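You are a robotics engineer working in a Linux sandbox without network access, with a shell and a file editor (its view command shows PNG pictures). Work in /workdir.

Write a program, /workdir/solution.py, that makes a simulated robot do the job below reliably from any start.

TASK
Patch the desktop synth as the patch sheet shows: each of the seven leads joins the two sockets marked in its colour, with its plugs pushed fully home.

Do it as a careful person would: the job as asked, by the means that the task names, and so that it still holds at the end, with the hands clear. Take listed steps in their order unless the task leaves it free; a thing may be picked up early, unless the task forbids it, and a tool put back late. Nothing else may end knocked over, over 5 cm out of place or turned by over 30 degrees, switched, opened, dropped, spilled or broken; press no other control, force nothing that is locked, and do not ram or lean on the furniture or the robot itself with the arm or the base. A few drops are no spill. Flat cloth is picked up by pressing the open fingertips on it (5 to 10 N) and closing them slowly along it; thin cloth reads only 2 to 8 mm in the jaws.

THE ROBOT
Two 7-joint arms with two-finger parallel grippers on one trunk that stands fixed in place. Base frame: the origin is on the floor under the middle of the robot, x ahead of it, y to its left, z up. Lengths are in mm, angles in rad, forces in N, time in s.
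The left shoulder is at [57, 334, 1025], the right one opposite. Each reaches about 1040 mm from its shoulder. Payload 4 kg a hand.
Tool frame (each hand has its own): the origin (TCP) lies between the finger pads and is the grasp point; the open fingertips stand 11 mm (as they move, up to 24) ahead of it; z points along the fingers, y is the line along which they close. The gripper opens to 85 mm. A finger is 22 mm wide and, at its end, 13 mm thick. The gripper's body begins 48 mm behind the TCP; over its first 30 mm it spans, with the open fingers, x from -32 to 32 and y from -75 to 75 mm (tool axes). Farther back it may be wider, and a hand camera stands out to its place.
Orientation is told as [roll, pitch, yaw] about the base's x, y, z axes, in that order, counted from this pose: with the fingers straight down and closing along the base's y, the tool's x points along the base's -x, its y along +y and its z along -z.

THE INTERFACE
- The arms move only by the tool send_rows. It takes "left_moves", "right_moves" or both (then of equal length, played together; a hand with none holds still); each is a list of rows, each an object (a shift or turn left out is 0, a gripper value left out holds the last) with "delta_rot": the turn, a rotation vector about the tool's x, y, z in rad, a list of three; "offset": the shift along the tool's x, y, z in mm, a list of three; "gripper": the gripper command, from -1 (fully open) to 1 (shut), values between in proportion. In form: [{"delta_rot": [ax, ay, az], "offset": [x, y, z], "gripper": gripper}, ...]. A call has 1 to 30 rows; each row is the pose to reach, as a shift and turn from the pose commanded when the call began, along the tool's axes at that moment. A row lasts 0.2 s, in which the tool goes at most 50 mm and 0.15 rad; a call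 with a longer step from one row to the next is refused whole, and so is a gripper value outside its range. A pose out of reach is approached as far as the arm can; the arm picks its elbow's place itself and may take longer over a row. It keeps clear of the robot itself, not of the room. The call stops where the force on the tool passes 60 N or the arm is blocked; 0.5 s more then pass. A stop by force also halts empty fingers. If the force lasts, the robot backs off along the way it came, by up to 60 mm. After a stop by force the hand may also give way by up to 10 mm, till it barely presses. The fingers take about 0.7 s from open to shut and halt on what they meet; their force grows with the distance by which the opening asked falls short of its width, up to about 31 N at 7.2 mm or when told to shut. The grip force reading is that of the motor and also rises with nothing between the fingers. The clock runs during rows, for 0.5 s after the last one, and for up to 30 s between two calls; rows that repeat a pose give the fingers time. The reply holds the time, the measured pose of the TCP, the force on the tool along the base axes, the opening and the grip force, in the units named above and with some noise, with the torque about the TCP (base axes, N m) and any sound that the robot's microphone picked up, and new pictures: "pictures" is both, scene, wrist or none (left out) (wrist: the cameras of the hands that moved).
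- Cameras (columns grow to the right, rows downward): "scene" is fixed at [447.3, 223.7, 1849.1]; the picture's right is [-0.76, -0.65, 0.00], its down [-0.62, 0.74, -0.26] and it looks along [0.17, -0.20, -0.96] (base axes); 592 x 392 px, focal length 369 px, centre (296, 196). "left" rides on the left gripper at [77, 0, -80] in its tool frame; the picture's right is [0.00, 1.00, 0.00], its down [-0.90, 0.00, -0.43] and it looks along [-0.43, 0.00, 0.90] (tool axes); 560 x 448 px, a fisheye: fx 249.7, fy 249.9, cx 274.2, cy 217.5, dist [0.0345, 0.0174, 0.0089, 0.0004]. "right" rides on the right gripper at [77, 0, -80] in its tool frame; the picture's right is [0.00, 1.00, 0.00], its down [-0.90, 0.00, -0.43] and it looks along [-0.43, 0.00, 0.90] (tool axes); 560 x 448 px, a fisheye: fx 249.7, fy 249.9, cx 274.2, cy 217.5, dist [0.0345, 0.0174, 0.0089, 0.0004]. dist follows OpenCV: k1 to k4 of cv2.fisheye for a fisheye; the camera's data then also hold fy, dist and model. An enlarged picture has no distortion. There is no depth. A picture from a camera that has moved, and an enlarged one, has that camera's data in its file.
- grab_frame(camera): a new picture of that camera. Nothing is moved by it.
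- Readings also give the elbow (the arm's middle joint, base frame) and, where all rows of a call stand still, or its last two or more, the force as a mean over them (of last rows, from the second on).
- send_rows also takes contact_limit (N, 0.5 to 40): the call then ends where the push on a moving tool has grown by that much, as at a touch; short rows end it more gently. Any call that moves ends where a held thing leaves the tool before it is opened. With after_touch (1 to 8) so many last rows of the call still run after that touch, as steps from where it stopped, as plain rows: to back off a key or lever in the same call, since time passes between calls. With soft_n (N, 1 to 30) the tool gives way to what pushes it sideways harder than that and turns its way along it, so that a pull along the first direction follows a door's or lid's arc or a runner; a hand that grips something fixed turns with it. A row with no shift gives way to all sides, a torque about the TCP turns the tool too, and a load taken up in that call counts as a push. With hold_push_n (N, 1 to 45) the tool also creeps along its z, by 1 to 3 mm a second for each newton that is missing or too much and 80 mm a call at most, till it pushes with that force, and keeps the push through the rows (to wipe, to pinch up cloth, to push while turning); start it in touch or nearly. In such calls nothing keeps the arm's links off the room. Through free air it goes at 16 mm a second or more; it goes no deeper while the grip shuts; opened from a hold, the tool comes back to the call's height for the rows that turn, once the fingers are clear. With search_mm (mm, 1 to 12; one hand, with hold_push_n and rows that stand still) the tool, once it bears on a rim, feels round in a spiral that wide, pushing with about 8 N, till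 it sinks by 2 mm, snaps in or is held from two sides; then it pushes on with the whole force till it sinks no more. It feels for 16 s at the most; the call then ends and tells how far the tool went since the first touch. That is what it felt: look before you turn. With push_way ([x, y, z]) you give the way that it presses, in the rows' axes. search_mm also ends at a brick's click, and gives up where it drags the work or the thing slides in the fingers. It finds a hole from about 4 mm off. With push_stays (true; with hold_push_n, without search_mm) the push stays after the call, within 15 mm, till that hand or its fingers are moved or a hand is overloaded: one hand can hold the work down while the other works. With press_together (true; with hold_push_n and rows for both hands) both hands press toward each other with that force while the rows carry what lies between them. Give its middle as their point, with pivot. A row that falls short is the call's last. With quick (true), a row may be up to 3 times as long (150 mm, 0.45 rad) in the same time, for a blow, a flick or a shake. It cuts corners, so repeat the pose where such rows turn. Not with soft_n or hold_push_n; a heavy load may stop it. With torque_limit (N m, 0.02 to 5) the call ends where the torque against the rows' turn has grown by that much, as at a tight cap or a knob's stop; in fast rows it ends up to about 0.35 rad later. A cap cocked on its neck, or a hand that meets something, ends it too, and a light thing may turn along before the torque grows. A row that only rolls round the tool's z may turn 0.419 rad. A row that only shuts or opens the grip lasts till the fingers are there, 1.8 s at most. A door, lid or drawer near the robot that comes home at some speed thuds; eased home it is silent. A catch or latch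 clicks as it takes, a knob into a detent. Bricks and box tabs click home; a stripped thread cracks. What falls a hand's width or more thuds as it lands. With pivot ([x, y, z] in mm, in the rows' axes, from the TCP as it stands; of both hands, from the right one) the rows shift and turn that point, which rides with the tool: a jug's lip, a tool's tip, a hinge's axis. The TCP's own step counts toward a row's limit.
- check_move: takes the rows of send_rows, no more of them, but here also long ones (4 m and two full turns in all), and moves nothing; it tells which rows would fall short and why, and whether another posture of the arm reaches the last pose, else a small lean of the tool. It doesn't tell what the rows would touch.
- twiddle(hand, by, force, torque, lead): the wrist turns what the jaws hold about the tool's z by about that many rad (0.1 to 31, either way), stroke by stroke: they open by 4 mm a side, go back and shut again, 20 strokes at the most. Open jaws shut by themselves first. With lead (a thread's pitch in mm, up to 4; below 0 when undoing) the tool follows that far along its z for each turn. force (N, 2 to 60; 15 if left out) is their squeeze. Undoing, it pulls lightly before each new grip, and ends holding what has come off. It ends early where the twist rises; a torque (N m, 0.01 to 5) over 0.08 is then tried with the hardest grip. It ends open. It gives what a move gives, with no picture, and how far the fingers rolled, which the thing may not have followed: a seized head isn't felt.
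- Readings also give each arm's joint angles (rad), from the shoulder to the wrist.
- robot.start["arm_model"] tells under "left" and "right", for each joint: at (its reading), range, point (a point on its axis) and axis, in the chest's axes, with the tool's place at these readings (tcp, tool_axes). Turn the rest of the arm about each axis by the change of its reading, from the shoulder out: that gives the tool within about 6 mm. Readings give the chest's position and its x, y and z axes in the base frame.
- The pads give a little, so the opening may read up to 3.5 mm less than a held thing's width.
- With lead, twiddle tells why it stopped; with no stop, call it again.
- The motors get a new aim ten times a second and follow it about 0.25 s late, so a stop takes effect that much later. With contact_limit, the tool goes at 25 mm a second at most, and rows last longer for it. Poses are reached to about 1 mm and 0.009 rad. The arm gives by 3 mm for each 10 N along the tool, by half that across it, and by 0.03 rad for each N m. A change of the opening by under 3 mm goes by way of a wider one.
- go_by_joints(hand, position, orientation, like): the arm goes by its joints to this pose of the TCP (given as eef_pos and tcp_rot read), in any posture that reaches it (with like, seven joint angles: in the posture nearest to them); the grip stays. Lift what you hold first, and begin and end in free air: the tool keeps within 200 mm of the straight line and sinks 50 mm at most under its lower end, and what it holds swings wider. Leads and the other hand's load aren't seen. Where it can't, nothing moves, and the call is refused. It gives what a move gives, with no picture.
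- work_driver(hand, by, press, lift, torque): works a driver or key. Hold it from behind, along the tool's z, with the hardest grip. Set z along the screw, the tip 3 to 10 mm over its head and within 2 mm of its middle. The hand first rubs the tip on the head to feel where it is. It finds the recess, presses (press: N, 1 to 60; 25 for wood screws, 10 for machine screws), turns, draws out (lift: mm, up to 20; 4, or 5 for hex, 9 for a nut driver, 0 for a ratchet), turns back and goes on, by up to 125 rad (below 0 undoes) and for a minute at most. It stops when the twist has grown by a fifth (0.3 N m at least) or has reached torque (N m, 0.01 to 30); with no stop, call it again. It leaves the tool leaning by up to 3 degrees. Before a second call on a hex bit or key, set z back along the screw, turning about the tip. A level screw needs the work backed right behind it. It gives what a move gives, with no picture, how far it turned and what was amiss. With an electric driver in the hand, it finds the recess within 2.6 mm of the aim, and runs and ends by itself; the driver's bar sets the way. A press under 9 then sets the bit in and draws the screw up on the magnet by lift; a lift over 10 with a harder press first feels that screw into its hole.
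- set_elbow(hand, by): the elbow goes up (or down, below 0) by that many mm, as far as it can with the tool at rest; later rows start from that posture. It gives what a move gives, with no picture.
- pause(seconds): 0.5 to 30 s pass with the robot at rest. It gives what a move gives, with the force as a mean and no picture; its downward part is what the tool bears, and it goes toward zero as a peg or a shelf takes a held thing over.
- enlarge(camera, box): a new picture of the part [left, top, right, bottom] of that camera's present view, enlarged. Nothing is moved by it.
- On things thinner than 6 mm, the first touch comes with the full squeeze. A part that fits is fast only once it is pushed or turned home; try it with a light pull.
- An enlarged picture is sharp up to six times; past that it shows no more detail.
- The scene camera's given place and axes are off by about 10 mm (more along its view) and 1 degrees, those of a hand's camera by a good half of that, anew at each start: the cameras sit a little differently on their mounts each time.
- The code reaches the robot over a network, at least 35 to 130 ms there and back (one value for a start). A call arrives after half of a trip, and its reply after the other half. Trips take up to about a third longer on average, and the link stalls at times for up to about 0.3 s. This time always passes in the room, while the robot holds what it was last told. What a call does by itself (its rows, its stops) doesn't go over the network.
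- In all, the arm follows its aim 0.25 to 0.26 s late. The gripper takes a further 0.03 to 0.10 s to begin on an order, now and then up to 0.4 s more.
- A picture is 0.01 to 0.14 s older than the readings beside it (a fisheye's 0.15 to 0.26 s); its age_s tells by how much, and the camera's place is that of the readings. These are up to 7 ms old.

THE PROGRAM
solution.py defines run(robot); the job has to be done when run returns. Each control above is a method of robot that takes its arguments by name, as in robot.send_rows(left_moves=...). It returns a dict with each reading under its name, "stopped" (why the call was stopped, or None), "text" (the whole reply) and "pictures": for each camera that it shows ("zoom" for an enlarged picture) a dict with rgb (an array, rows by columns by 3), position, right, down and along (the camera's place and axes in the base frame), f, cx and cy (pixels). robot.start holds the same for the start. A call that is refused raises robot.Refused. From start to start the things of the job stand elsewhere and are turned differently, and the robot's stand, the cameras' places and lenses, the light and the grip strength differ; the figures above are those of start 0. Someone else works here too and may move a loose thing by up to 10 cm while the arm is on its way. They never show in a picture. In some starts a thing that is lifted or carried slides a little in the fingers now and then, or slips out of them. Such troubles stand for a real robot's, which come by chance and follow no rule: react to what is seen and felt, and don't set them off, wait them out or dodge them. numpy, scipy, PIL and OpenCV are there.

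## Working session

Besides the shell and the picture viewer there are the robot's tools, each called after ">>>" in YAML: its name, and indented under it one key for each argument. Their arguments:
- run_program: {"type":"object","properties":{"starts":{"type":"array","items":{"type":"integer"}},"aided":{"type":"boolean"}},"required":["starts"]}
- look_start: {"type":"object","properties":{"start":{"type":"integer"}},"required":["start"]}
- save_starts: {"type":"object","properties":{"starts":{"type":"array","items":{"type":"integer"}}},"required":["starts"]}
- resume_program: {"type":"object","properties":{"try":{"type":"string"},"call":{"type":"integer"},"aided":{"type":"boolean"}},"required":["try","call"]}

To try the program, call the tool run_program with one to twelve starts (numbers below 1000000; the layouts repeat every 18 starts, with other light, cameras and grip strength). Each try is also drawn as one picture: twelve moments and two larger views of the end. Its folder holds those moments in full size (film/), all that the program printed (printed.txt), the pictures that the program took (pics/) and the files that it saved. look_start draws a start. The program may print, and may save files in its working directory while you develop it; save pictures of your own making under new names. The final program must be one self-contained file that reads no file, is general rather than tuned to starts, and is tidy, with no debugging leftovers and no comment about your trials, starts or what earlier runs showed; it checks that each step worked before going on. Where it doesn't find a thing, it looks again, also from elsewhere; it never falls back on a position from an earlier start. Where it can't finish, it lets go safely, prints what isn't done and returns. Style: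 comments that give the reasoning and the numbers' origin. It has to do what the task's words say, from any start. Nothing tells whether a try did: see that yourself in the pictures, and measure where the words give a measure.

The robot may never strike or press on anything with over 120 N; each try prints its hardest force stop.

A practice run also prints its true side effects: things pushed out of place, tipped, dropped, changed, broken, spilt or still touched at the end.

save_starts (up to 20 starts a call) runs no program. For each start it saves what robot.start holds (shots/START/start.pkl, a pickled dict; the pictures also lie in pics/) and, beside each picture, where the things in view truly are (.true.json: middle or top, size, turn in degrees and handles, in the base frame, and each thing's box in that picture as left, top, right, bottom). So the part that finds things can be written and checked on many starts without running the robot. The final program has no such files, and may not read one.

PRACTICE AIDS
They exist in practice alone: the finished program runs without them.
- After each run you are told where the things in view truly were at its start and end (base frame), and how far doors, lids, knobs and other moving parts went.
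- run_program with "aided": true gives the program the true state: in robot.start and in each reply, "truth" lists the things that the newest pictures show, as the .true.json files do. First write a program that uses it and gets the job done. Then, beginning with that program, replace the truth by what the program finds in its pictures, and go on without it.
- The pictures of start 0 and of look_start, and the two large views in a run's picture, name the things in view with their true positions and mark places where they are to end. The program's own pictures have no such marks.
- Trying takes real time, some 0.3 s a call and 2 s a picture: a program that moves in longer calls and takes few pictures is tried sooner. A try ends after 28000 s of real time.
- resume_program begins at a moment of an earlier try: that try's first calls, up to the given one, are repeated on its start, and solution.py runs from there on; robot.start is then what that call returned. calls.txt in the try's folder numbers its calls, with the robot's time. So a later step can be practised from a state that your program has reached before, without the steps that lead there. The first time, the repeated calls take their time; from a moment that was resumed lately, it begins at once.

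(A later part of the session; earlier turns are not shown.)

```bash
cd /workdir; cat dev/p7_hand.py
```

```text
# --------------------------------------------------------------------------- taking leads

# The closed pads reach from 14 mm behind the TCP to 23.5 mm ahead of it and are 22 mm wide.
PAD_CORNER = np.array([11.0, 0.0, 23.5])
PAD_AT = np.array([0.0, 0.0, 15.0])        # where an upright plug's axis crosses the pads
PAD_ON = -28.0                             # that place on the plug: the fingertips end 15 mm above the socket
PICK_HEIGHT = 25.0                         # TCP over the desk: the fingertips stay 1.5 mm clear of it
BARREL_WIDTHS = (12.0, 15.3)               # readings with nothing but a barrel in the jaws
EMPTY = 1.0                                # jaws that read less hold nothing: a cable reads 2.6 mm or more
SHUT_TIME = 0.8                            # s that jaws take to shut once their plug has slipped out
HANG_HEIGHT = 170.0                        # shoulder of a dangling plug over the desk: the fingers that
#                                            take it stay above the loops of the leads that are plugged in
HANG_HEADING = {"left": -75.0, "right": 75.0}     # a hand that dangles a lead points its tail across the desk
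CARRY_HEIGHT = 110.0                       # shoulder over the sockets: the pin passes over the other plugs
LANE = -103.0                              # the free strip in front of the synth, from the grid's middle
# Looks for a dangling plug, as (mm above its usual place, the TCP's place from there: back, aside and up,
# mm searched around it). A cable that is twisted into a loop hangs shorter.
LOOKOUTS = ((0, 55, 125, 175, 55), (90, 55, 125, 175, 65), (0, 85, 115, 190, 75),
            (140, 70, 135, 150, 65), (0, 70, 105, 120, 90), (70, 85, 115, 190, 75))


class Handler(Survey):
    """Plugs lie with their pins toward the robot, and no grasp on the desk holds them so that they can
    be stood upright over the synth. So one hand lifts a lead, the other takes the plug that dangles,
    and the first lets go and takes its own plug anew as it dangles."""

    def __init__(self, robot):
        super().__init__(robot)
        self.held = {}                     # hand: its plug in the tool frame; the score is the trust in that hold
        self.tried = []                    # places where a grasp on the desk has been tried

    # ---- what the hands hold

    def has_barrel(self, h):
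        return BARREL_WIDTHS[0] < self.opening(h) < BARREL_WIDTHS[1]

    def close_on(self, h, plug):
        self.grip(h, 0)
        if not self.has_barrel(h):
            raise Trouble(f"the {h} jaws closed to {self.opening(h)} mm, not on a barrel")
        p, R = self.poses[h]
        local = plug.moved(R.T, -R.T @ p)
        self.held[h] = Plug(local.at * [1, 0, 1], local.way * [1, 0, 1], 1.0)     # the pads centre it

    def let_go(self, h, opening):
        self.grip(h, opening)
        self.held.pop(h, None)

    def check_holds(self, colour):
        """The opening tells whether a plug has slid on to its thin end or out of the jaws."""
        for h in list(self.held):
            if not EMPTY < self.opening(h) < 25:
                log('LOST', h)
                self.lying[colour] = [Plug(np.r_[self.poses[h][0][:2], self.room.desk], UP)]
                del self.held[h]
            elif not self.has_barrel(h):
                self.held[h].score = 0.0

    def pitch(self, h):
        """Degrees between the fingers and the held plug; 90 or -90 as picked from the desk."""
        return np.degrees(np.arctan2(*self.held[h].way[[0, 2]]))

    def well_held(self, h):
        """At a usable angle, with 10 mm of barrel between the pads and the fingertips behind the collar."""
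        if h not in self.held or not self.held[h].score:
            return False
        plug = self.held[h]
        gripped = np.all(abs(plug.point(np.arange(BARREL, COLLAR))) < PAD_CORNER + [0, 5, 0], 1).sum()
        return 24 < self.pitch(h) < 54 and gripped >= 10 and (PAD_CORNER - plug.at) @ plug.way < COLLAR

    def plug_in_hand(self, h):
        p, R = self.poses[h]
        return self.held[h].moved(R, p)

    def holding(self, h, at, heading, tilt=0.0):
        """The pose that puts the held plug's shoulder at `at`, upright or with its tail tilted ahead."""
        R = tool_axes(self.pitch(h) - tilt, heading)
        return at - R @ self.held[h].at, R

    def in_lane(self, y, height):
        x0, y0, _, yaw = self.room.synth
        return np.array([x0 + LANE - np.clip(y - y0, -190, 190) * np.tan(yaw), y, self.room.desk + height])

    def back_off(self, h, distance):
        p, R = self.poses[h]
        self.shift(h, p - distance * R[:, 2], speed=70)

    # ---- picking a lead up

    def tries_near(self, plug, reach):
        return sum(np.linalg.norm((place - plug.point(MIDDLE))[:2]) < reach for place in self.tried)

    def landing(self, view, plug, tries):
        """(cost, opening, TCP on coming down, TCP of the grasp) that sets the fingers, 22 by 13 mm at their
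        ends, beside a plug with the least of other things under or between them. If another plug lies against
        it, or after failed `tries`, they come down beyond its end and plough their way in; but never toward
        the robot, where they could push the lead off the desk."""
        aside, taken = np.cross(UP, plug.way), sum(colour_map(view, colour) for colour in COLOURS)
        s, t = np.meshgrid(np.arange(-12, 12.5), np.arange(-32, 32.5))
        spots, under = {}, {}              # under a finger a cable counts 2, a barrel 8, the pale floor nothing
        for along in (0, 5, -5, 10, 65, -45):
            spots[along] = np.r_[plug.point(MIDDLE + along)[:2], self.room.desk + PICK_HEIGHT]
            places = plug.point(MIDDLE + along + s) + t[..., None] * aside - 2 * UP
            under[along] = view.sample(taken, places) * (places[..., 0] > self.room.front + 45) / 40
        ends = [along for along in (65, -45)
                if self.room.distance(spots[along] + 15 * UP) > 38 and np.sign(along) * plug.way[0] < 0.3]
        options = []
        for along, left, right in itertools.product((0, 5, -5, 10), (18, 14, 11), (18, 14, 11)):
            swept = (abs(t) > 9) & (t < left + 14.5) & (t > -right - 14.5)     # left, right: from the axis to each pad
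            crowd, off = under[along][swept].sum(), (left - right) / 2 * aside
            for entry in [along] + ends:
                cost = crowd + 2 * tries if entry == along else 2.5 + 0.15 * crowd + under[entry][swept].sum()
                cost += abs(along) / 100 + ((18 - left) ** 2 + (18 - right) ** 2) / 400
                options.append((cost, left + right, spots[entry] + off, spots[along] + off))
        return min(options, key=lambda option: option[0])

    def pick_axes(self, plug, roll):
        return tool_axes(0, np.degrees(np.arctan2(-plug.way[1], -plug.way[0])), roll)

    def best_grasp(self, view, plugs):
        options = []
        for plug, h, roll in itertools.product(plugs, HANDS, (0, 180)):
            (crowding, _, _, p), R = self.landing(view, plug, 0), self.pick_axes(plug, roll)
            cost, q = self.posture(h, p + 120 * UP, R, other=(), stay=0.01)
            if cost < UNFIT:
                low = self.arms[h].track(q[None], p, R)[-1]
                twist = 1 + plug.way @ level(np.radians(HANG_HEADING[h]))      # the turn that is still to come
                parts = (cost, self.burden(h, low, (), hand_gap=-12)[0], crowding,
                         3 * (1 - plug.score), roll / 400, 0.3 * twist ** 2,
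                         max(0, -SIDE[h] * (p[1] - self.room.synth[1])) / 150,
                         3 * self.tries_near(plug, 10))
                log('   grasp', P3(p), h, roll, P3(parts, 2))
                options.append((sum(parts), len(options), h, plug, p, roll, q))
        if not options or min(options)[0] >= UNFIT:
            raise Trouble("no plug of the lead can be grasped where it lies")
        return min(options)[2:]

    def see_lying(self, colour):
        """A fresh look at a lead on the desk; if it is not where it was last seen, the desk is searched."""
        y0 = self.room.synth[1]
        spots = [("right", 600, y0 - 100), ("left", 600, y0 + 130), ("left", 670, y0 + 380),
                 ("right", 670, max(y0 - 350, self.room.walls[0] + 190)), ("left", 700, y0 + 620)]
        last = self.lying[colour][0].at[1] if self.lying.get(colour) else y0
        spots.sort(key=lambda spot: abs(spot[2] - last))
        for spot in [None] + spots:
            if spot:
                self.lying[colour] = []
                self.scan(*spot, [colour])
            if self.lying.get(colour):
                middle = np.mean([plug.point(-30) for plug in self.lying[colour]], axis=0)
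                h = "left" if middle[1] > y0 - 20 else "right"
                self.rest(OTHER[h])
                self.open_wide(h)
                aim = np.maximum(middle, [-np.inf, self.room.walls[0] + 130, -np.inf])     # room for the wrist
                if self.view_from(h, aim, 300, (5, 15), (20, 35, 50), above=0.25):
                    view = self.look(h, corners(middle, 115, 115, 0))
                    self.lying[colour] = self.plugs_on_desk(view, colour)
                    if self.lying[colour]:
                        return view
        raise Trouble(f"the {colour} lead was not found")

    def see_again(self, view, colour, chosen):
        """The chosen plug in a close-up. Only its direction is searched, so it is found even across another."""
        middle, ways = chosen.point(MIDDLE), [way for way in LEVEL_WAYS if way @ chosen.way > 0.93]
        for plug in find_plugs(view, colour, middle, UP, ways, lambda at: np.linalg.norm(at - middle, axis=1) < 15):
            if plug.score > 0.5 and np.linalg.norm(plug.point(MIDDLE) - middle) < 13:
                return plug
        raise Trouble(f"the {colour} plug is no longer where it was")

    def pick(self, colour):
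        """Take one plug from the desk, from straight above, and lift it."""
        view = self.see_lying(colour)
        h, chosen, p, roll, q = self.best_grasp(view, self.lying[colour])
        tries = self.tries_near(chosen, 40)
        self.tried.append(chosen.point(MIDDLE))
        self.rest(OTHER[h])
        self.grip(h, 40)
        self.jump(h, p + 120 * UP, self.pick_axes(chosen, roll), q)
        self.wait(SETTLE_TIME)
        view = self.look(h, corners(chosen.point(-15), 75, 75, 0))
        plug = self.see_again(view, colour, chosen)
        (_, opening, entry, p), R = self.landing(view, plug, tries), self.pick_axes(plug, roll)
        log('  landing', opening, P3(entry - plug.point(MIDDLE)), P3(p - plug.point(MIDDLE)), round(float(_), 2))
        self.grip(h, opening)
        self.place(h, entry + 22 * UP, R)
        try:
            self.shift(h, entry, R, contact_limit=8)
            if self.poses[h][0][2] > p[2] + 5:
                raise Trouble(f"the {h} fingers met something beside the {colour} plug")
            if np.linalg.norm(p - entry) > 0:
                self.shift(h, p, R, contact_limit=6)
            self.close_on(h, plug)
        except Trouble:
            self.grip(h, 48)
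            self.thread({h: (self.poses[h][0] + 120 * UP, R)})
            raise
        self.thread({h: (p + 120 * UP, R)})

    # ---- from hand to hand

    def lean_pose(self, h, p, lean, heading):
        """A pose with the held plug's tail toward the heading, whichever way round it was picked."""
        return p, tool_axes(lean, heading, 180 * (self.pitch(h) < 0))

    # The cable leaves the held plug's tail and droops. How far out and how far down
    # the free plug then hangs was measured in pictures.

    def lift_pose(self, h, y):
        """A pose, with the wrist clear of the wall, in which the lead hangs just free of the desk at y."""
        heading = HANG_HEADING[h]
        return self.lean_pose(h, self.in_lane(y, 350) - 78 * level(np.radians(heading)), 10, heading)

    def hang_pose(self, h):
        """The pose from which the free plug dangles over the lane, in front of the robot's middle."""
        heading = HANG_HEADING[h]
        spot = self.in_lane(0, HANG_HEIGHT) - 89 * level(np.radians(heading))
        if abs(self.pitch(h)) > 65:
            return self.lean_pose(h, spot + 250 * UP, 30, heading)
        return self.holding(h, spot + 195 * UP, heading, tilt=25)

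    def over_synth(self, h):
        x, y, _ = self.room.to_synth(self.plug_in_hand(h).at)
        return x > SYNTH_BOX[0] - 10 and abs(y) < SYNTH_BOX[2] + 10

    def swing_to(self, h, p, R):
        """Straight, if the elbow allows it: that keeps a hanging lead the calmest."""
        if self.swivel_for(h, (p, R)) < 12:
            self.travel({h: (p, R)}, speed=100)
        else:
            self.jump(h, p, R)

    def bring_to_lane(self, h):
        """Raise the lead till it hangs free before it is carried along the desk."""
        here, R = self.poses[h]
        stop = np.clip(here[1] - SIDE[h] * 40, self.room.walls[0] + 240, 520)
        if self.over_synth(h):
            self.thread({h: (np.r_[here[:2] - 70 * R[:2, 2], self.room.desk + 340], R)})
            self.thread({h: self.hang_pose(h)})
            return
        if SIDE[h] * stop > 40 and here[2] < self.room.desk + 180:
            self.swing_to(h, *self.lift_pose(h, stop))
        self.swing_to(h, *self.hang_pose(h))

    def fit_hanging(self, view, plug, plane):
        """One picture hardly tells the lean toward the camera, so the `plane` in which a picture
        from the side showed the plug is used too."""
        fit = fit_plug(view, plug, lambda at, way: (way - plug.way)[:2] / 0.2)
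        if plane is None:
            return fit
        start = unit(np.cross(plane, across(view.at, fit.at, fit.way)[0]))
        start *= -np.sign(start[2])
        return fit_plug(view, fit.pointed(start), lambda at, way: np.r_[(way - start)[:2] / 0.1, way @ plane / 0.008])

    def see_hanging(self, h, colour, guess, margin, plane=None):
        """The dangling plug and the line of sight to it. A kink in its cable may tilt it by 45 degrees."""
        if self.opening(OTHER[h]) < EMPTY:
            raise Trouble(f"the lead has slipped out of the {OTHER[h]} hand")
        view = self.look(h, guess.box(margin))
        origin, held = guess.point(MIDDLE), self.plug_in_hand(OTHER[h]).point(MIDDLE)
        normal = unit((origin - view.at) * [1, 1, 0])

        def allowed(places, reach=2.2 * margin + 20):
            return ((np.linalg.norm(places - origin, axis=-1) < reach)
                    & (np.linalg.norm(np.cross(unit(places - view.at), held - view.at), axis=-1) > 25))

        fits, ranks = [], []
        for tilt in (0, 30, -30):
            down = turn(np.radians(tilt) * np.cross(normal, UP)) @ -UP
            ways = [turn(angle * normal) @ down for angle in np.radians(np.arange(-36, 37, 12))]
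            found = find_plugs(view, colour, origin, normal, ways, allowed, np.linspace(-1, 1, 7) * 1.3 * margin)[:3]
            if guess.score and not tilt:   # where the colour is drowned by the background, the edges still show
                found.append(Plug(guess.at, guess.way, 0.55))
            for plug in found:
                fit = self.fit_hanging(view, plug, plane)
                log('   cand', tilt, P3(fit.point(PAD_ON)), P3(fit.way), round(float(plug.score), 2), round(float(fit.score), 2))
                if plug.score + fit.score > 1.15 and allowed(fit.point(MIDDLE), 1.5 * margin + 25):
                    match = pattern_scores(view, colour, fit.point([MIDDLE]), fit.way[None])[0]
                    fits.append(fit)
                    ranks.append(fit.score + 0.5 * match - abs(tilt) / 400)
            if max(ranks, default=0) > 1.1:
                break
        if max(ranks, default=0) < 0.9:
            return None, None
        fit = fits[np.argmax(ranks)]
        log('  hanging', h, P3(fit.point(PAD_ON)), P3(fit.way), round(float(fit.score), 2), round(float(max(ranks)), 2), truth(self, colour))
        return fit, unit(fit.point(PAD_ON) - view.at)

    def watch_hanging(self, h, colour, lean, attempt):
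        """Watch from above and from the outer side, with the wood behind the plug, till it hangs still."""
        higher, back, aside, above, margin = LOOKOUTS[attempt % len(LOOKOUTS)]
        guess = Plug(self.in_lane(0, HANG_HEIGHT + higher), -UP)
        heading = self.heading(h, guess.at, 22)
        self.jump(h, guess.point(PAD_ON) + turn(np.radians(heading) * UP) @ [-back, SIDE[h] * aside, above],
                  tool_axes(lean, heading))
        last = None
        for pause in (1.0, 0.7, 1.2, 1.7, 2.2, 2.7, 3.2):
            self.wait(pause)
            plug, sight = self.see_hanging(h, colour, last or guess, 30 if last else margin)
            if not plug and not last:
                return None, None
            if plug and last:
                plane = unit(np.cross(sight, plug.way))
                if abs((plug.point([TIP, RELIEF]) - last.point([TIP, RELIEF])) @ plane).max() < 1.5:
                    return plug, plane
            last = plug
        raise Trouble(f"the dangling {colour} plug does not keep still")

    def see_settled(self, h, colour, plug, plane, tolerance):
        """The dangling plug, once it is where it was expected or has come to rest elsewhere."""
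        last = plug
        for pause in (0, 1.3, 1.7, 2.1, 2.5, 2.9):
            if pause:
                self.wait(pause)
            seen, sight = self.see_hanging(h, colour, last, 25, plane)
            if seen:                       # its distance is too rough a measure to tell whether it swings
                if (np.linalg.norm(seen.point(PAD_ON) - plug.point(PAD_ON)) < tolerance
                        or pause and np.linalg.norm(np.cross(seen.point(PAD_ON) - last.point(PAD_ON), sight)) < 1.7):
                    return seen, sight
                last = seen
            elif pause and last is plug:
                return None, None
        raise Trouble(f"the dangling {colour} plug does not keep still")

    def grasp_axes(self, plug, lean, heading):
        """The cable keeps some of its bend. Where that bows toward the hand, the pin points ahead,
        and the hand has to lean farther or its body would push the cable away."""
        ahead = level(np.radians(heading))
        bow = np.degrees(np.arcsin(np.clip(plug.way @ ahead, -0.2, 0.2)))
        slant = np.arcsin(plug.way @ np.cross(UP, ahead))      # the pads set it straight from up to 0.15 rad
        roll = turn((slant - np.clip(slant, -0.15, 0.15)) * ahead)
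        return roll @ tool_axes(min(lean + max(0.4 * bow, 0), 48) + bow, heading)

    def grasp_heading(self, h, plug, lean, preferred):
        """A plug that hangs far askew is taken from a side from which it is seen to lean sideways."""
        options = []
        for rank, inward in enumerate((preferred, 38, 8, 54, -8, 70)):
            heading = self.heading(h, self.in_lane(0, 0), inward)
            R = self.grasp_axes(plug, lean, heading)
            cost = self.posture(h, plug.point(PAD_ON) - R @ PAD_AT, R)[0]
            log('   heading', inward, round(float(plug.way @ level(np.radians(heading))), 2), round(cost, 1)) if abs(plug.way[2]) < 0.94 or not rank else 0
            bow = abs(plug.way @ level(np.radians(heading)))
            options.append((max(bow, 0.35) + 0.02 * rank + 0.004 * cost, heading))
        return min(options)[1]

    def draw_near(self, h, plug, lean, heading):
        p = plug.point(PAD_ON) - 90 * level(np.radians(heading)) + 95 * UP
        if np.linalg.norm(p - self.poses[h][0]) > 15:
            self.travel({h: (p, tool_axes(lean, heading))}, opening=56)

    def take(self, h, colour, lean, inward, plug, plane):
        """Grasp the dangling plug with leaning fingers, the camera below them. They come in along
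        their own line, so that they do not brush the cable."""
        self.draw_near(h, plug, lean, self.heading(h, self.in_lane(0, 0), min(inward, 22)))
        seen, sight = self.see_settled(h, colour, plug, plane, 7)
        # This picture and the one from the side give the distance five times better than the plug's
        # size in it does, unless the line of sight grazes the plane.
        miss = (plug.point(PAD_ON) - seen.point(PAD_ON)) @ plane if seen else np.inf
        if abs(miss) > 8:
            raise Trouble(f"two pictures of the dangling {colour} plug disagree")
        log('  stereo', round(miss, 1), round(sight @ plane, 2))
        plug = seen.moved(np.eye(3), miss * (sight @ plane) / ((sight @ plane) ** 2 + 0.2 ** 2) * sight)
        heading = self.grasp_heading(h, plug, lean, inward)
        self.draw_near(h, plug, lean, heading)
        ahead = level(np.radians(heading))
        plane = unit(np.cross(plug.way, np.cross(UP, ahead)))
        for more in (0, 5, 10):
            R = self.grasp_axes(plug, lean + more, heading)
            self.travel({h: (plug.point(PAD_ON) - R @ PAD_AT, R)}, speed=70)
            # From between the fingers the plug looks about 2 mm farther off than it is.
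            expected = plug.moved(np.eye(3), 2 * ahead)
            seen, _ = self.see_settled(h, colour, expected, plane, 3.5)
            moved = seen.point(PAD_ON) - expected.point(PAD_ON) if seen else np.zeros(3)
            log('  moved', P3(moved @ turn(np.radians(heading) * UP)), 'bow', round(float(plug.way @ ahead), 2))
            if abs(moved[2]) > max(4.5, abs(moved @ ahead)):   # it has slid in the other hand
                plug = plug.moved(np.eye(3), moved[2] * UP)
            elif abs(moved @ ahead) < 7:
                return self.close_on(h, plug.moved(np.eye(3), moved * (np.linalg.norm(moved) > 3.5)))
            else:
                self.back_off(h, 30)
        raise Trouble(f"the dangling {colour} plug moves away from the {h} hand")

    def take_dangling(self, colour, leans, attempt):
        (holder,) = self.held
        h = OTHER[holder]
        if np.linalg.norm(self.poses[holder][0] - self.hang_pose(holder)[0]) > 30:
            self.rest(h)
            self.bring_to_lane(holder)
        self.open_wide(h)
        for k in range(len(LOOKOUTS)):
            plug, plane = self.watch_hanging(h, colour, leans[h], attempt + k)
            if plug:
                break
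        else:
            self.check_holds(colour)
            self.put_down(colour)
            raise Trouble(f"no {colour} plug was seen dangling")
        try:
            self.take(h, colour, leans[h], (22, 38, 8)[attempt % 3], plug, plane)
            self.straighten(h)
        except Trouble:
            self.let_go(h, 56)
            self.back_off(h, 70)
            raise
        if not self.well_held(h):          # it is kept: each further hand-over turns the lead by a quarter
            raise Trouble(f"the {colour} plug hung too far askew to be held well")

    def straighten(self, h):
        """A plug that hung high is drawn down to its usual place: that undoes a loop in its cable."""
        way = self.in_lane(0, HANG_HEIGHT + 10) - self.plug_in_hand(h).at
        goal = self.poses[h][0] + way
        for limit in (6, 10, 14):          # a weak grip slides from 20 N on
            if way[2] > -35 or not self.shift(h, goal, contact_limit=limit)["stopped"]:
                break
            log('STRETCH', limit, P3(self.poses[h][0] - goal))
            self.shift(h, self.poses[h][0] - 15 * unit(way))

    def carry(self, y, height=30):
        """Both hands, each with a plug, side by side over the lane."""
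        goals = {h: self.holding(h, self.in_lane(y + SIDE[h] * 62, PANEL_HEIGHT + CARRY_HEIGHT + height),
                                 self.heading(h, self.in_lane(y, 0), 22)) for h in HANDS}
        (self.thread if any(map(self.over_synth, HANDS)) else self.travel)(goals)

    def release_to_dangle(self, hands):
        """Of these hands the one with the worst hold lets go. It first brings its plug to where that will hang
        from the other hand, so that it swings little; but jaws that hold only the cable leave no length for that."""
        h = max(hands, key=lambda h: (not self.has_barrel(h), abs(self.pitch(h))))
        keeper = OTHER[h]
        if any(map(self.over_synth, HANDS)):
            self.carry(np.mean([self.poses[k][0][1] for k in HANDS]), 100)
        if all(map(self.has_barrel, HANDS)):
            heading = self.heading(h, self.in_lane(0, 0), 25)
            p, R = self.lean_pose(h, self.in_lane(0, HANG_HEIGHT + 45) - 15 * level(np.radians(heading)), 35, heading)
            goals = {h: (p - 18 * R[:, 2], R), keeper: self.hang_pose(keeper)}
        else:
            p, R = self.poses[keeper]
            goals = {keeper: (np.r_[p[:2], max(p[2], self.room.desk + 290)], R)}
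        for k in goals:
            self.swivel_for(k, goals[k])
        if self.glide(goals, contact_limit=8)["stopped"]:
            self.wait(SHUT_TIME)
        if self.opening(keeper) < EMPTY:
            raise Trouble(f"the lead has slipped out of the {keeper} hand")
        self.let_go(h, 85)
        self.back_off(h, 60)

    def bring_aside(self, h, colour):
        """Carry a lead to over the desk beside the synth, or in front of it if one plug is in."""
        self.rest(OTHER[h])
        if colour in self.seated.values():
            here, R = self.poses[h]
            self.thread({h: (self.in_lane(here[1], here[2] - self.room.desk), R)})
        else:
            self.bring_to_lane(h)
            p, R = self.lift_pose(h, max(self.room.synth[1] + SIDE[h] * 290, self.room.walls[0] + 240))
            self.swing_to(h, p, R)
            self.travel({h: (np.array([p[0] + 140, p[1], self.room.desk + 100]), R)}, speed=80)

    def put_down(self, colour):
        """Lay down the lead that is in the hands; if they cannot carry it aside, where they are."""
        try:
            if len(self.held) == 2:
                self.release_to_dangle(HANDS)
            for h in self.held:
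                self.bring_aside(h, colour)
        except self.mishaps as trouble:
            print(f"The {colour} lead is put down where it is: {trouble}")
        for h in list(self.held):
            low = np.r_[self.poses[h][0][:2], self.room.desk + PICK_HEIGHT + 3]
            self.shift(h, low, contact_limit=4)
            self.lying[colour] = [Plug(low, UP)]
            self.let_go(h, 40)
            self.shift(h, self.poses[h][0] - 120 * self.poses[h][1][:, 2], contact_limit=6)
```

```bash
cd /workdir; cat dev/p5_move.py; cat dev/p9_run.py; cat dev/e14.py
```

```text
# --------------------------------------------------------------------------- moving

UNFIT = 100.0                              # the cost of a posture that touches something
SETTLE_TIME = 0.5                          # s: the arm follows 0.25 s late, and a picture may be as old
# Ways round a cable, as (share of the straight way, shift from there); the first is no detour.
DETOURS = ((0, [0, 0, 0]), (0, [0, 0, 25]), (0.4, [0, 25, 15]), (0.4, [0, -25, 15]))


def grip_command(opening):
    return float(np.clip(1 - 2 * opening / 85.0, -1, 1))


class Body:
    """The robot's two arms and cameras, addressed by poses in the base frame."""

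    def __init__(self, robot):
        self.robot = robot
        self.mishaps = (Trouble, robot.Refused, ValueError)    # the last: a fit to a picture that shows nothing
        self.state = dict(robot.start)
        chest = np.array(robot.start["chest position"])
        self.arms = {h: Arm(robot.start["arm_model"][h], chest) for h in HANDS}
        self.mounts = {h: Mount() for h in HANDS}
        self.lenses = {h: robot.start["pictures"][h] for h in HANDS}
        self.poses = {}
        self.room = Room()
        self.heard = {"snap": 0, "pop": 0}     # a plug snaps as it comes home and pops as it is drawn
        self.note(robot.start)

    def note(self, reply):
        self.state.update(reply)
        for sound in self.heard:
            self.heard[sound] += (reply.get("heard") or "").count(sound)
        for h in HANDS:
            if h + "_eef_pos" in reply:
                R = Rotation.from_euler("xyz", reply[h + "_tcp_rot"]).as_matrix() @ TOOL_ZERO
                self.poses[h] = np.array(reply[h + "_eef_pos"], float), R
        return reply

    def joints(self, h):
        return np.array(self.state[h + "_joint angles"])

    def opening(self, h):
        return self.state[h + "_width"]

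    def force(self, h):
        return np.array(self.state[h + "_wrist_force"])

    def wait(self, seconds):
        self.note(self.robot.pause(seconds=seconds))

    # ---- pictures

    def frame(self, h):
        return View(self.robot.grab_frame(camera=h)["pictures"][h], self.mounts[h])

    def look(self, h, points):
        """An enlarged picture from this hand that covers the points."""
        p, R = self.poses[h]
        axes = R @ CAMERA_AXES
        lens = dict(self.lenses[h], position=p + R @ CAMERA_AT,
                    right=axes[:, 0], down=axes[:, 1], along=axes[:, 2])
        uv, size = View(lens, self.mounts[h]).project(points), np.array(lens["rgb"].shape[1::-1])
        low = np.clip(uv.min(0) - 3, 0, size - 40)
        high = np.clip(uv.max(0) + 3, low + 40, size)
        reply = self.robot.enlarge(camera=h, box=[int(k) for k in (*low, *high)])
        view = View(reply["pictures"]["zoom"], self.mounts[h])
        self.poses[h] = view.tool_pose()   # later and finer than the reading after the move
        return view

    # ---- postures

    def clearance(self, h, q, other=None, hand_gap=0):
        """For rows of joint angles: the least gap to the room and to the other arm."""
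        balls = self.arms[h].balls(q)
        other = self.joints(OTHER[h]) if other is None else other
        gaps = self.room.distance(balls) - RADII
        gaps[:, :len(HAND_BALLS)] -= hand_gap
        gaps = gaps.min(1)
        if len(other):
            others = self.arms[OTHER[h]].balls(other)[0]
            apart = np.linalg.norm(balls[:, :, None] - others, axis=-1) - RADII[:, None] - RADII
            gaps = np.minimum(gaps, apart.min((1, 2)) - 15)
        return gaps

    def burden(self, h, q, other=None, hand_gap=0):
        """How bad rows of joint angles are: strained, near the room or the other arm, or in them."""
        gap = self.clearance(h, q, other, hand_gap)
        links = self.arms[h].balls(q)[:, len(HAND_BALLS) + 1:]
        arm_gap = (self.room.distance(links) - ARM_RADII[1:]).min(1)
        return (self.arms[h].strain(q) + np.maximum(0, 1 - gap / 30) ** 2
                + 2 * np.maximum(0, 1 - arm_gap / 80) ** 2 + UNFIT * (gap < 0))

    def posture(self, h, p, R, near=None, other=None, stay=0.03, any_roll=False):
        """(cost, joint angles) of the best posture for a pose; the cost is UNFIT or more if none is clear.
        `other`: the other arm's joints to keep clear of; () leaves that arm out."""
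        q = self.arms[h].postures(np.asarray(p, float), R)
        # With the camera toward the robot the wrist is rolled half a turn, one way or the other. Each
        # hand keeps to the way that lets it turn inward, so that it never unwinds with a lead in it.
        q = q[(q[:, 4] + q[:, 6] < 1) | any_roll]
        if not len(q):
            return 2 * UNFIT, None
        near = self.joints(h) if near is None else near
        cost = self.burden(h, q, other) + stay * np.sum((q - near) ** 2, 1)
        return cost.min(), q[cost.argmin()]

    def heading(self, h, p, inward):
        """A heading (degrees) that many degrees inward of the line from the shoulder to p."""
        reach = np.asarray(p) - self.arms[h].shoulder
        return np.degrees(np.arctan2(reach[1], reach[0])) - SIDE[h] * inward

    def path_gap(self, h, a, b):
        """Clearance on the way between two postures, not counting what the ends lack already."""
        q = a + np.linspace(0, 1, 25)[:, None] * (b - a)
        gap = self.clearance(h, q)
        tcp = self.arms[h].forward(q)[2]
        line = tcp[0] + np.linspace(0, 1, 25)[:, None] * (tcp[-1] - tcp[0])
        stray = np.linalg.norm(tcp - line, axis=1).max() - 150
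        sag = min(tcp[0, 2], tcp[-1, 2]) - 30 - tcp[:, 2].min()
        return min(gap.min() - min(gap[0] - 3, gap[-1] - 3, 15), -stray, -sag)

    def by_joints(self, h, p, R, q, splits=2):
        """A wide swing that is refused in one go is made in parts."""
        angles = Rotation.from_matrix(R @ TOOL_ZERO).as_euler("xyz")
        try:
            reply = self.robot.go_by_joints(hand=h, position=p.tolist(), orientation=angles.tolist(),
                                            like=q.tolist())
        except self.robot.Refused as refusal:
            if not splits:
                raise Trouble(f"the {h} hand cannot go to {p.round()}: {refusal}")
            halfway = (self.joints(h) + q) / 2
            _, _, (middle,), (axes,) = self.arms[h].forward(halfway)
            self.by_joints(h, middle, axes, halfway, splits - 1)
            return self.by_joints(h, p, R, q, splits - 1)
        if self.note(reply)["stopped"]:
            raise Trouble(reply["stopped"])

    def jump(self, h, p, R, q=None):
        """Go through free air by the joints, by way of a higher pose if the direct way is not clear."""
        p, now = np.asarray(p, float), self.joints(h)
        if q is None:
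            cost, q = self.posture(h, p, R)
            if cost >= UNFIT:
                raise Trouble(f"the {h} hand has no clear posture at {p.round()}")
        if self.path_gap(h, now, q) < 0:
            ways = []
            _, _, _, (halfway,) = self.arms[h].forward((now + q) / 2)
            middle = (self.poses[h][0] + p) / 2
            for shift in itertools.product((0, -80, -160), (0, -80, 80), (0, 60, 140)):
                for axes in (halfway, R, self.poses[h][1]):
                    cost, via = self.posture(h, middle + shift, axes, (now + q) / 2, stay=0.3, any_roll=True)
                    if cost < UNFIT and min(self.path_gap(h, now, via), self.path_gap(h, via, q)) >= 0:
                        ways.append((abs(via - now).max() + abs(q - via).max() + cost, len(ways),
                                     (middle + shift, axes, via)))
            if not ways:
                raise Trouble(f"the {h} hand finds no clear way to {p.round()}")
            self.by_joints(h, *min(ways)[2])
        self.by_joints(h, p, R, q)

    def swivel_for(self, h, *poses):
        """Before straight moves to these poses, set the elbow so that it cannot drift into trouble on the way."""
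        arm, now = self.arms[h], self.joints(h)
        here = arm.postures(*self.poses[h])
        here = np.vstack([now, here[abs(here - now).max(1) < 1.6]])
        paths = here[None]
        for p, R in poses:
            paths = np.concatenate([paths, arm.track(paths[-1], np.asarray(p, float), R)])
        costs = self.burden(h, paths.reshape(-1, 7), ()).reshape(paths.shape[:2])
        costs = costs[1:].max(0) + costs[-1] + self.burden(h, here) + 0.15 * np.sum((here - now) ** 2, 1)
        log('   swivel', h, round(costs[0], 1), round(costs.min(), 1)) if costs[0] > 2 else 0
        for k in np.argsort(costs)[:4]:
            if costs[k] > costs[0] - 1.0:
                break
            between = arm.forward(np.linspace(now, here[k], 9))[2]
            if np.linalg.norm(between - np.linspace(between[0], between[-1], 9), axis=1).max() < 18:
                self.by_joints(h, *self.poses[h], here[k])
                return costs[k]
        return costs[0]

    # ---- straight moves

    def glide(self, goals, speed=120.0, opening=None, **options):
        """Move hands in straight lines to {hand: (p, R)}, easing in and out so that a hanging
        plug swings little. `speed` is the mean speed in mm/s. Returns the last reply."""
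        starts, spans, seconds = {}, {}, 0.2
        for h, (p, R) in goals.items():
            starts[h] = p0, R0 = self.poses[h]
            spans[h] = np.asarray(p, float) - p0, rotvec(R @ R0.T)
            seconds = max(seconds, np.linalg.norm(spans[h][0]) / min(speed, 150),
                          np.linalg.norm(spans[h][1]) / 0.45)
        count = int(np.ceil(seconds / 0.2))
        shares = (1 - np.cos(np.pi * np.arange(1, count + 1) / count)) / 2
        for chunk in np.array_split(shares, int(np.ceil(count / 30))):
            moves = {}
            for h, (shift, spin) in spans.items():
                (p0, R0), (p, R) = starts[h], self.poses[h]
                moves[h + "_moves"] = [{"offset": ((p0 + k * shift - p) @ R).tolist(),
                                        "delta_rot": rotvec(R.T @ turn(k * spin) @ R0).tolist()}
                                       for k in chunk]
                if opening is not None:
                    for row in moves[h + "_moves"]:
                        row["gripper"] = grip_command(opening)
            reply = self.note(self.robot.send_rows(**moves, **options))
            if reply["stopped"]:
                break
        return reply

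    def travel(self, goals, **options):
        """A longer straight move through free air, which has to arrive."""
        for h in goals:
            self.swivel_for(h, goals[h])
        stopped = self.glide(goals, **options)["stopped"]
        if stopped:
            raise Trouble(stopped)
        for h, (p, _) in goals.items():
            if np.linalg.norm(self.poses[h][0] - p) > 20:
                raise Trouble(f"the {h} hand fell short of {np.round(p)}")

    def shift(self, h, p, R=None, **options):
        return self.glide({h: (p, self.poses[h][1] if R is None else R)}, **options)

    def nudge(self, h, shifts, **options):
        """Rows as shifts from the commanded pose, so that the arm's load is kept."""
        rows = [{"offset": (shift @ self.poses[h][1]).tolist()} for shift in shifts]
        return self.note(self.robot.send_rows(**{h + "_moves": rows}, **options))

    def place(self, h, p, R=None, **options):
        """A short move with a correction: the first one may end 2 mm off."""
        for _ in range(2):
            stopped = self.shift(h, p, R, speed=60, **options)["stopped"]
            if stopped:
                raise Trouble(stopped)
            if np.linalg.norm((self.poses[h][0] - p)[:2]) < 1.0:
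                break

    def thread(self, goals):
        """A slow move among cables. A pull of 15 N would draw a plug or drag the synth, so at a third of
        that the hands go back the way they came and try a detour; last, more slowly and more firmly."""
        starts = {h: self.poses[h] for h in goals}
        for h in goals:
            self.swivel_for(h, goals[h])
        for (limit, speed), (share, bulge) in itertools.product(((5, 120), (9, 15)), DETOURS):
            vias = {h: (p0 + share * (goals[h][0] - p0) + bulge, R0) for h, (p0, R0) in starts.items()}
            for leg in ([vias] if any(bulge) else []) + [goals]:
                stopped = self.glide(leg, speed, contact_limit=limit)["stopped"]
                if stopped:
                    break
            else:
                return
            log('SNAG', stopped[:60])
            if "left the tool" in stopped:
                break
            self.glide(starts, speed=40)
        raise Trouble(stopped)

    def grip(self, h, opening):
        self.note(self.robot.send_rows(**{h + "_moves": [{"gripper": grip_command(opening)}]}))
        return self.opening(h)

    def open_wide(self, h):
        if self.opening(h) < 80:
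            self.grip(h, 85)



def run(robot):
    patcher = Patcher(robot)
    try:
        patcher.survey()
        patcher.patch_all()
    except patcher.mishaps as trouble:
        print(f"Stopped: {trouble}")
    for h in HANDS:
        try:
            patcher.rest(h)
        except patcher.mishaps as trouble:
            print(f"The {h} hand did not get to its rest: {trouble}")
    if patcher.open_leads():
        print("Not done: these leads are not patched:", ", ".join(patcher.open_leads()))
    else:
        print("All seven leads are patched.")
# first four leads only; third lead: hold of the last plug is given up; fourth lead: the last pin misses once (dev only)
_F = {'n': -1, 'done': set(), 'leads': []}
_pl = Patcher.patch_lead
def _lead(b, colour):
    if colour not in _F['leads']: _F['leads'].append(colour)
    _F['n'] = _F['leads'].index(colour); _pl(b, colour)
Patcher.patch_lead = _lead
_enter = Patcher.enter
def _en(b, h, aim, heading):
    global TOUCHES
    if len(b.held) == 1 and _F['n'] in (2, 3) and _F['n'] not in _F['done']:
        _F['done'].add(_F['n']); log('INJECT', _F['n'], h)
        if _F['n'] == 2:
            b.held[h].score = 0.0; raise Trouble('injected: hold given up')
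        keep, TOUCHES = TOUCHES, ((-8, 0), (8, 0))
        try: return _enter(b, h, aim, heading)
        finally: TOUCHES = keep
    return _enter(b, h, aim, heading)
Patcher.enter = _en
_order = Patcher.lead_order
def _lo(b):
    _F['order'] = _order(b)[:4]; return _F['order']
Patcher.lead_order = _lo
Patcher.open_leads = lambda b: [c for c in _F.get('order', COLOURS) if not b.is_patched(c)]
```

```bash
cd /workdir; cat dev/p6_survey.py; sed -n 1,70p dev/p1_base.py
```

```text
# --------------------------------------------------------------------------- the survey

LEVEL_WAYS = [level(angle) for angle in np.radians(np.arange(0, 360, 10))]
ROUGH_SCALES = np.arange(0.92, 1.09, 0.02)     # an uncalibrated camera misjudges the height


class Survey(Body):
    """Finds the synth, the wall, the sheet and the leads, and calibrates the hand cameras on the sockets."""

    def __init__(self, robot):
        super().__init__(robot)
        self.sightings = []                # pictures of the bare sockets, for the calibration
        self.misfit = 0.0                  # mm by which they disagree after it
        self.patch = {}                    # colour: its two sockets
        self.lying = {}                    # colour: its plugs as last seen on the desk
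        self.seated = {}                   # socket: colour of the plug that is home in it

    def among_cables(self, h):
        """The loop of a plugged lead reaches some 110 mm from the tails of its plugs."""
        return any(np.linalg.norm(self.sockets()[k] - RELIEF * UP - self.poses[h][0]) < 120 for k in self.seated)

    def leave(self, h):
        """Draw the fingers back nearly along their own line: whatever cable lies on them slides off."""
        p, R = self.poses[h]
        self.shift(h, p - 35 * R[:, 2] + 8 * UP, contact_limit=7)
        self.thread({h: (p - 135 * R[:, 2] + 20 * UP, R)})

    def rest(self, h):
        """Out of the other hand's way, high over the desk's edge."""
        if self.among_cables(h):
            self.leave(h)
        y = 0.0 if self.room.synth is None else self.room.synth[1]
        p = np.array([480, max(y / 2 + SIDE[h] * 270, self.room.walls[0] + 190), 1060])
        if np.linalg.norm(self.poses[h][0] - p) > 60:
            self.jump(h, p, tool_axes(20, self.heading(h, p, 30)))

    def sockets(self):
        return socket_grid(self.room.synth)

    def view_from(self, h, target, distance, leans, inward, above=0.15, rolls=(0,)):
        """Bring the camera to the easiest of several places from which it sees `target`."""
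        options = []
        for rank, (lean, turned, roll) in enumerate(itertools.product(leans, inward, rolls)):
            R = tool_axes(lean, self.heading(h, target, turned), roll * SIDE[h])
            p = camera_pose(target, distance, R, above)
            cost, q = self.posture(h, p, R)
            options.append((cost + 0.05 * rank, rank, p, R, q))
        for cost, _, p, R, q in sorted(options)[:3]:
            if cost < UNFIT:
                try:
                    self.jump(h, p, R, q)
                    self.wait(SETTLE_TIME)
                    return True
                except Trouble:
                    continue
        return False

    def find_synth(self):
        """Look along the desk until the grid of sockets is in view."""
        z = self.room.desk + PANEL_HEIGHT
        for h, y, distance in (("right", -60, 400), ("left", 60, 400), ("right", -250, 360), ("left", 300, 360)):
            self.rest(OTHER[h])
            if self.view_from(h, [705, y, z], distance, (15, 25), (15, 25), above=0.3):
                view = self.look(h, corners([705, y, z], 70, 290, 0))
                score, pose, grid = find_sockets(view, z, (560, 900, y - 400, y + 400), ROUGH_SCALES, {})
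                rings = ring_pixels(view, grid)
                if score > 0.45 and len(rings) >= 13:
                    self.room.synth, self.sightings = pose, [(view, rings)]
                    return h
        raise Trouble("the synth was not found")

    def sight_sockets(self, h):
        """Add one picture of the sockets to the calibration."""
        synth = self.room.synth
        view = self.look(h, corners(synth[:3], 45, 175, 0))
        # The uncalibrated camera is off by less than half a pitch; search only that near.
        x, y = synth[:2]
        grid = find_sockets(view, synth[2], (x - 60, x + 60, y - 190, y + 190), ROUGH_SCALES, {})[2]
        grid -= np.round((grid.mean(0)[1] - y) / PITCH) * (grid[0] - grid[1])
        rings = ring_pixels(view, grid)
        if len(rings) < 10:
            return False
        self.sightings.append((view, rings))
        self.room.synth, self.misfit = adjust(self.sightings, synth, list(self.mounts.values()))
        return True

    def calibrate(self, h):
        """Views that differ in lean, heading and roll separate the mount's error from the synth's place."""
        self.rest(OTHER[h])
        seen = 0
        for distance, leans, inward, rolls in (
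                (290, (10, 20, 28), (18, 28), (0,)),
                (270, (25, 35), (0, 20), (70, 50)),
                (250, (35, 25), (55, 45), (0,)),
                (230, (38, 30), (20, 30), (0,))):
            if self.view_from(h, self.room.synth[:3], distance, leans, inward, above=0.3, rolls=rolls):
                seen += self.sight_sockets(h)
                if seen == 1:
                    desk = level_grid(540, 900, -400, 600, self.room.desk, 5.0)
                    self.mounts[h].cast = colour_cast(self.frame(h), desk)
        if seen < 2 or self.misfit > 1.2:
            return False
        self.room.desk = self.room.synth[2] - PANEL_HEIGHT
        return True

    def follow_synth(self, h):
        """The synth stands loose on the desk. Look from where the hand is, and tell whether it has moved."""
        x, y, z, _ = self.room.synth
        view = self.look(h, corners([x, y, z + 15], 110, 230, 15))
        score, rough, grid = find_sockets(view, z, (x - 140, x + 140, y - 260, y + 260), [1.0],
                                          self.seated, self.room.synth)
        free = [k for k in range(16) if k not in self.seated]
        seen = {free[i]: view.on_level(uv, z) for i, uv in ring_pixels(view, grid[free]).items()}

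        def misses(change):                # the search is good to 2 mm and 0.01 rad, a ring to 0.5 mm
            grid = socket_grid(rough + change)
            return np.concatenate([change / [2, 2, 0.01, 0.01]] + [(at - grid[k]) / 0.5 for k, at in seen.items()])

        pose = rough + least_squares(misses, np.zeros(4), loss="soft_l1").x
        moved = np.linalg.norm(socket_grid(pose) - self.sockets(), axis=1).max()
        log('  synth check', h, round(float(score), 2), len(seen), P3(pose - self.room.synth), round(moved, 1))
        if score < 0.2 or moved < (3.5 if len(seen) > 3 else 6):
            return False
        log('SYNTH MOVED')
        self.room.synth = pose
        return True

    def check_synth(self):
        """With empty hands: look at the whole synth, as in the calibration, past wide open fingers."""
        for h in sorted(HANDS, key=lambda h: -SIDE[h] * self.room.synth[1]):
            self.rest(OTHER[h])
            if self.among_cables(h):
                self.leave(h)
            self.open_wide(h)
            if self.view_from(h, self.room.synth[:3], 310, (15, 22, 28), (10, 20), above=0.15):
                return self.follow_synth(h)
        return False

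    def find_patch(self):
        """Read the sheet; a finger may hide part of it, so other places are tried too."""
        x, y, z = self.room.synth[:3]
        for h, lean, shift, distance in (("right", 38, 0, 470), ("left", 38, 0, 470), ("right", 50, -70, 450),
                                         ("left", 50, 70, 450), ("right", 30, 70, 500), ("left", 30, -70, 500)):
            middle = np.array([x + 230, y + shift, z + 100])
            self.rest(OTHER[h])
            if self.view_from(h, middle, distance, (lean, lean + 8), (0, 15), above=0.25):
                patch = read_sheet(self.look(h, corners(middle, 30, 270, 120)))
                if patch:
                    return patch
        raise Trouble("the patch sheet could not be read")

    def find_wall(self, view):
        """The desk ends at a wall on the right: where its wood ends."""
        ys = np.arange(self.room.synth[1] - 200, -900, -4.0)
        points = np.stack(np.broadcast_arrays(np.arange(560, 760, 10.0)[:, None], ys, self.room.desk), -1)
        plain = view.sample(colour_map(view, "grey"), points) + ~view.sees(points)
        ends = np.nonzero(ndimage.minimum_filter1d(plain.mean(0), 9, origin=-4) > 0.6)[0]
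        self.room.walls[0] = min(self.room.walls[0], ys[ends[0]] + 5 if len(ends) else ys[-1])
        log('  wall', ys[ends[0]] if len(ends) else None)

    def on_desk(self, places):
        x, y, _ = places.T
        return ((x > self.room.front) & (y > self.room.walls[0] - 10)
                & (self.room.box_distance(places, SYNTH_BOX) > 0) & (self.room.box_distance(places, SHEET_BOX) > -40))

    def plugs_on_desk(self, view, colour):
        origin = view.on_level(view.centre, self.room.desk + BARREL_RADIUS)
        found = find_plugs(view, colour, origin, UP, LEVEL_WAYS, self.on_desk)
        found = [plug for plug in found if plug.score > 0.68][:2]
        if colour == "white":
            found = [white_way_round(view, plug) for plug in found]
        return [plug for plug in found if view.sees(plug.point([TIP + 8, RELIEF - 25])).all()]

    def scan(self, h, x, y, colours):
        """Look down on a part of the desk and note the plugs that lie there."""
        middle = np.array([x, y, self.room.desk])
        self.rest(OTHER[h])
        if not self.view_from(h, middle, 400, (5, 15), (20, 30, 45), above=0.2):
            return
        if h == "right":
            self.find_wall(self.frame(h))
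        view = self.look(h, corners(middle, 170, 190, 0))
        for colour in colours:
            plugs = self.plugs_on_desk(view, colour)
            log('  scan', colour, [(P3(p.at), P3(p.way[:2]), round(float(p.score), 2)) for p in plugs]) if plugs else 0
            if sum(plug.score for plug in plugs) > sum(plug.score for plug in self.lying.get(colour, [])):
                self.lying[colour] = plugs

    def survey(self):
        for _ in range(3):                 # the views disagree if the synth was moved between them
            first = self.find_synth()
            if self.calibrate(first) and self.calibrate(OTHER[first]):
                break
            self.mounts = {h: Mount() for h in HANDS}
        else:
            raise Trouble("the cameras could not be calibrated on the sockets")
        self.patch = self.find_patch()
        y = self.room.synth[1]
        self.scan("right", 640, max(y - 130, -240), COLOURS)      # from here the wall is seen too
        self.scan("right", 670, max(y - 350, self.room.walls[0] + 190), COLOURS)
        self.scan("left", 640, y + 130, COLOURS)
        self.scan("left", 670, y + 380, COLOURS)


import itertools

import cv2
import numpy as np
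from scipy import ndimage
from scipy.optimize import least_squares
from scipy.spatial.transform import Rotation

HANDS = ("left", "right")
OTHER = {"left": "right", "right": "left"}
SIDE = {"left": 1.0, "right": -1.0}
UP = np.array([0.0, 0.0, 1.0])
TOOL_ZERO = np.diag([-1.0, 1.0, -1.0])     # tool axes at roll = pitch = yaw = 0

# Sizes of the things, in mm, measured in close-up pictures.
PITCH, ROW_GAP = 40.0, 46.0                # grid of the sockets
PANEL_HEIGHT = 55.0                        # socket rings above the desk
SYNTH_BOX = (-55.0, 112.0, 182.0, 0.0)     # front, back, half width and top, from the grid's middle
SHEET_BOX = (118.0, 400.0, 260.0, 280.0)   # the space behind the synth in which the sheet stands
DESK_GUESS = 740.0                         # desk height; only a seed, the panel is measured


class Trouble(Exception):
    """A step did not work; the message says what was seen or felt."""


# --------------------------------------------------------------------------- geometry

def unit(v):
    v = np.asarray(v, float)
    return v / (np.linalg.norm(v, axis=-1, keepdims=True) + 1e-12)


def turn(rotvec):
    return Rotation.from_rotvec(np.asarray(rotvec, float)).as_matrix()


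def rotvec(R):
    return Rotation.from_matrix(R).as_rotvec()


def level(angle):
    """Horizontal unit vector with this heading."""
    return np.array([np.cos(angle), np.sin(angle), 0.0])


def tool_axes(lean, heading, roll=0.0):
    """Fingers leaning from straight down toward `heading` (degrees), camera on the near side."""
    lean, heading, roll = np.radians([lean, heading, roll])
    return turn(heading * UP) @ turn([0, -lean, 0]) @ TOOL_ZERO @ turn(roll * UP)


def swing(a, b):
    """Smallest rotation that takes direction a to direction b."""
    axis = np.cross(a, b)
    return turn(unit(axis) * np.arctan2(np.linalg.norm(axis), np.dot(a, b)))


def corners(centre, *half):
    return np.asarray(centre, float) + np.array(list(itertools.product((-1, 1), repeat=3))) * half


def socket_grid(pose, scale=1.0):
    """The 16 sockets for a synth pose (x, y, z, yaw): 1 to 8 (back row), then A to H."""
    local = [[(0.5 - row) * ROW_GAP, (3.5 - col) * PITCH, 0.0] for row in (0, 1) for col in range(8)]
    return scale * np.array(local) @ turn(pose[3] * UP).T + pose[:3]
```

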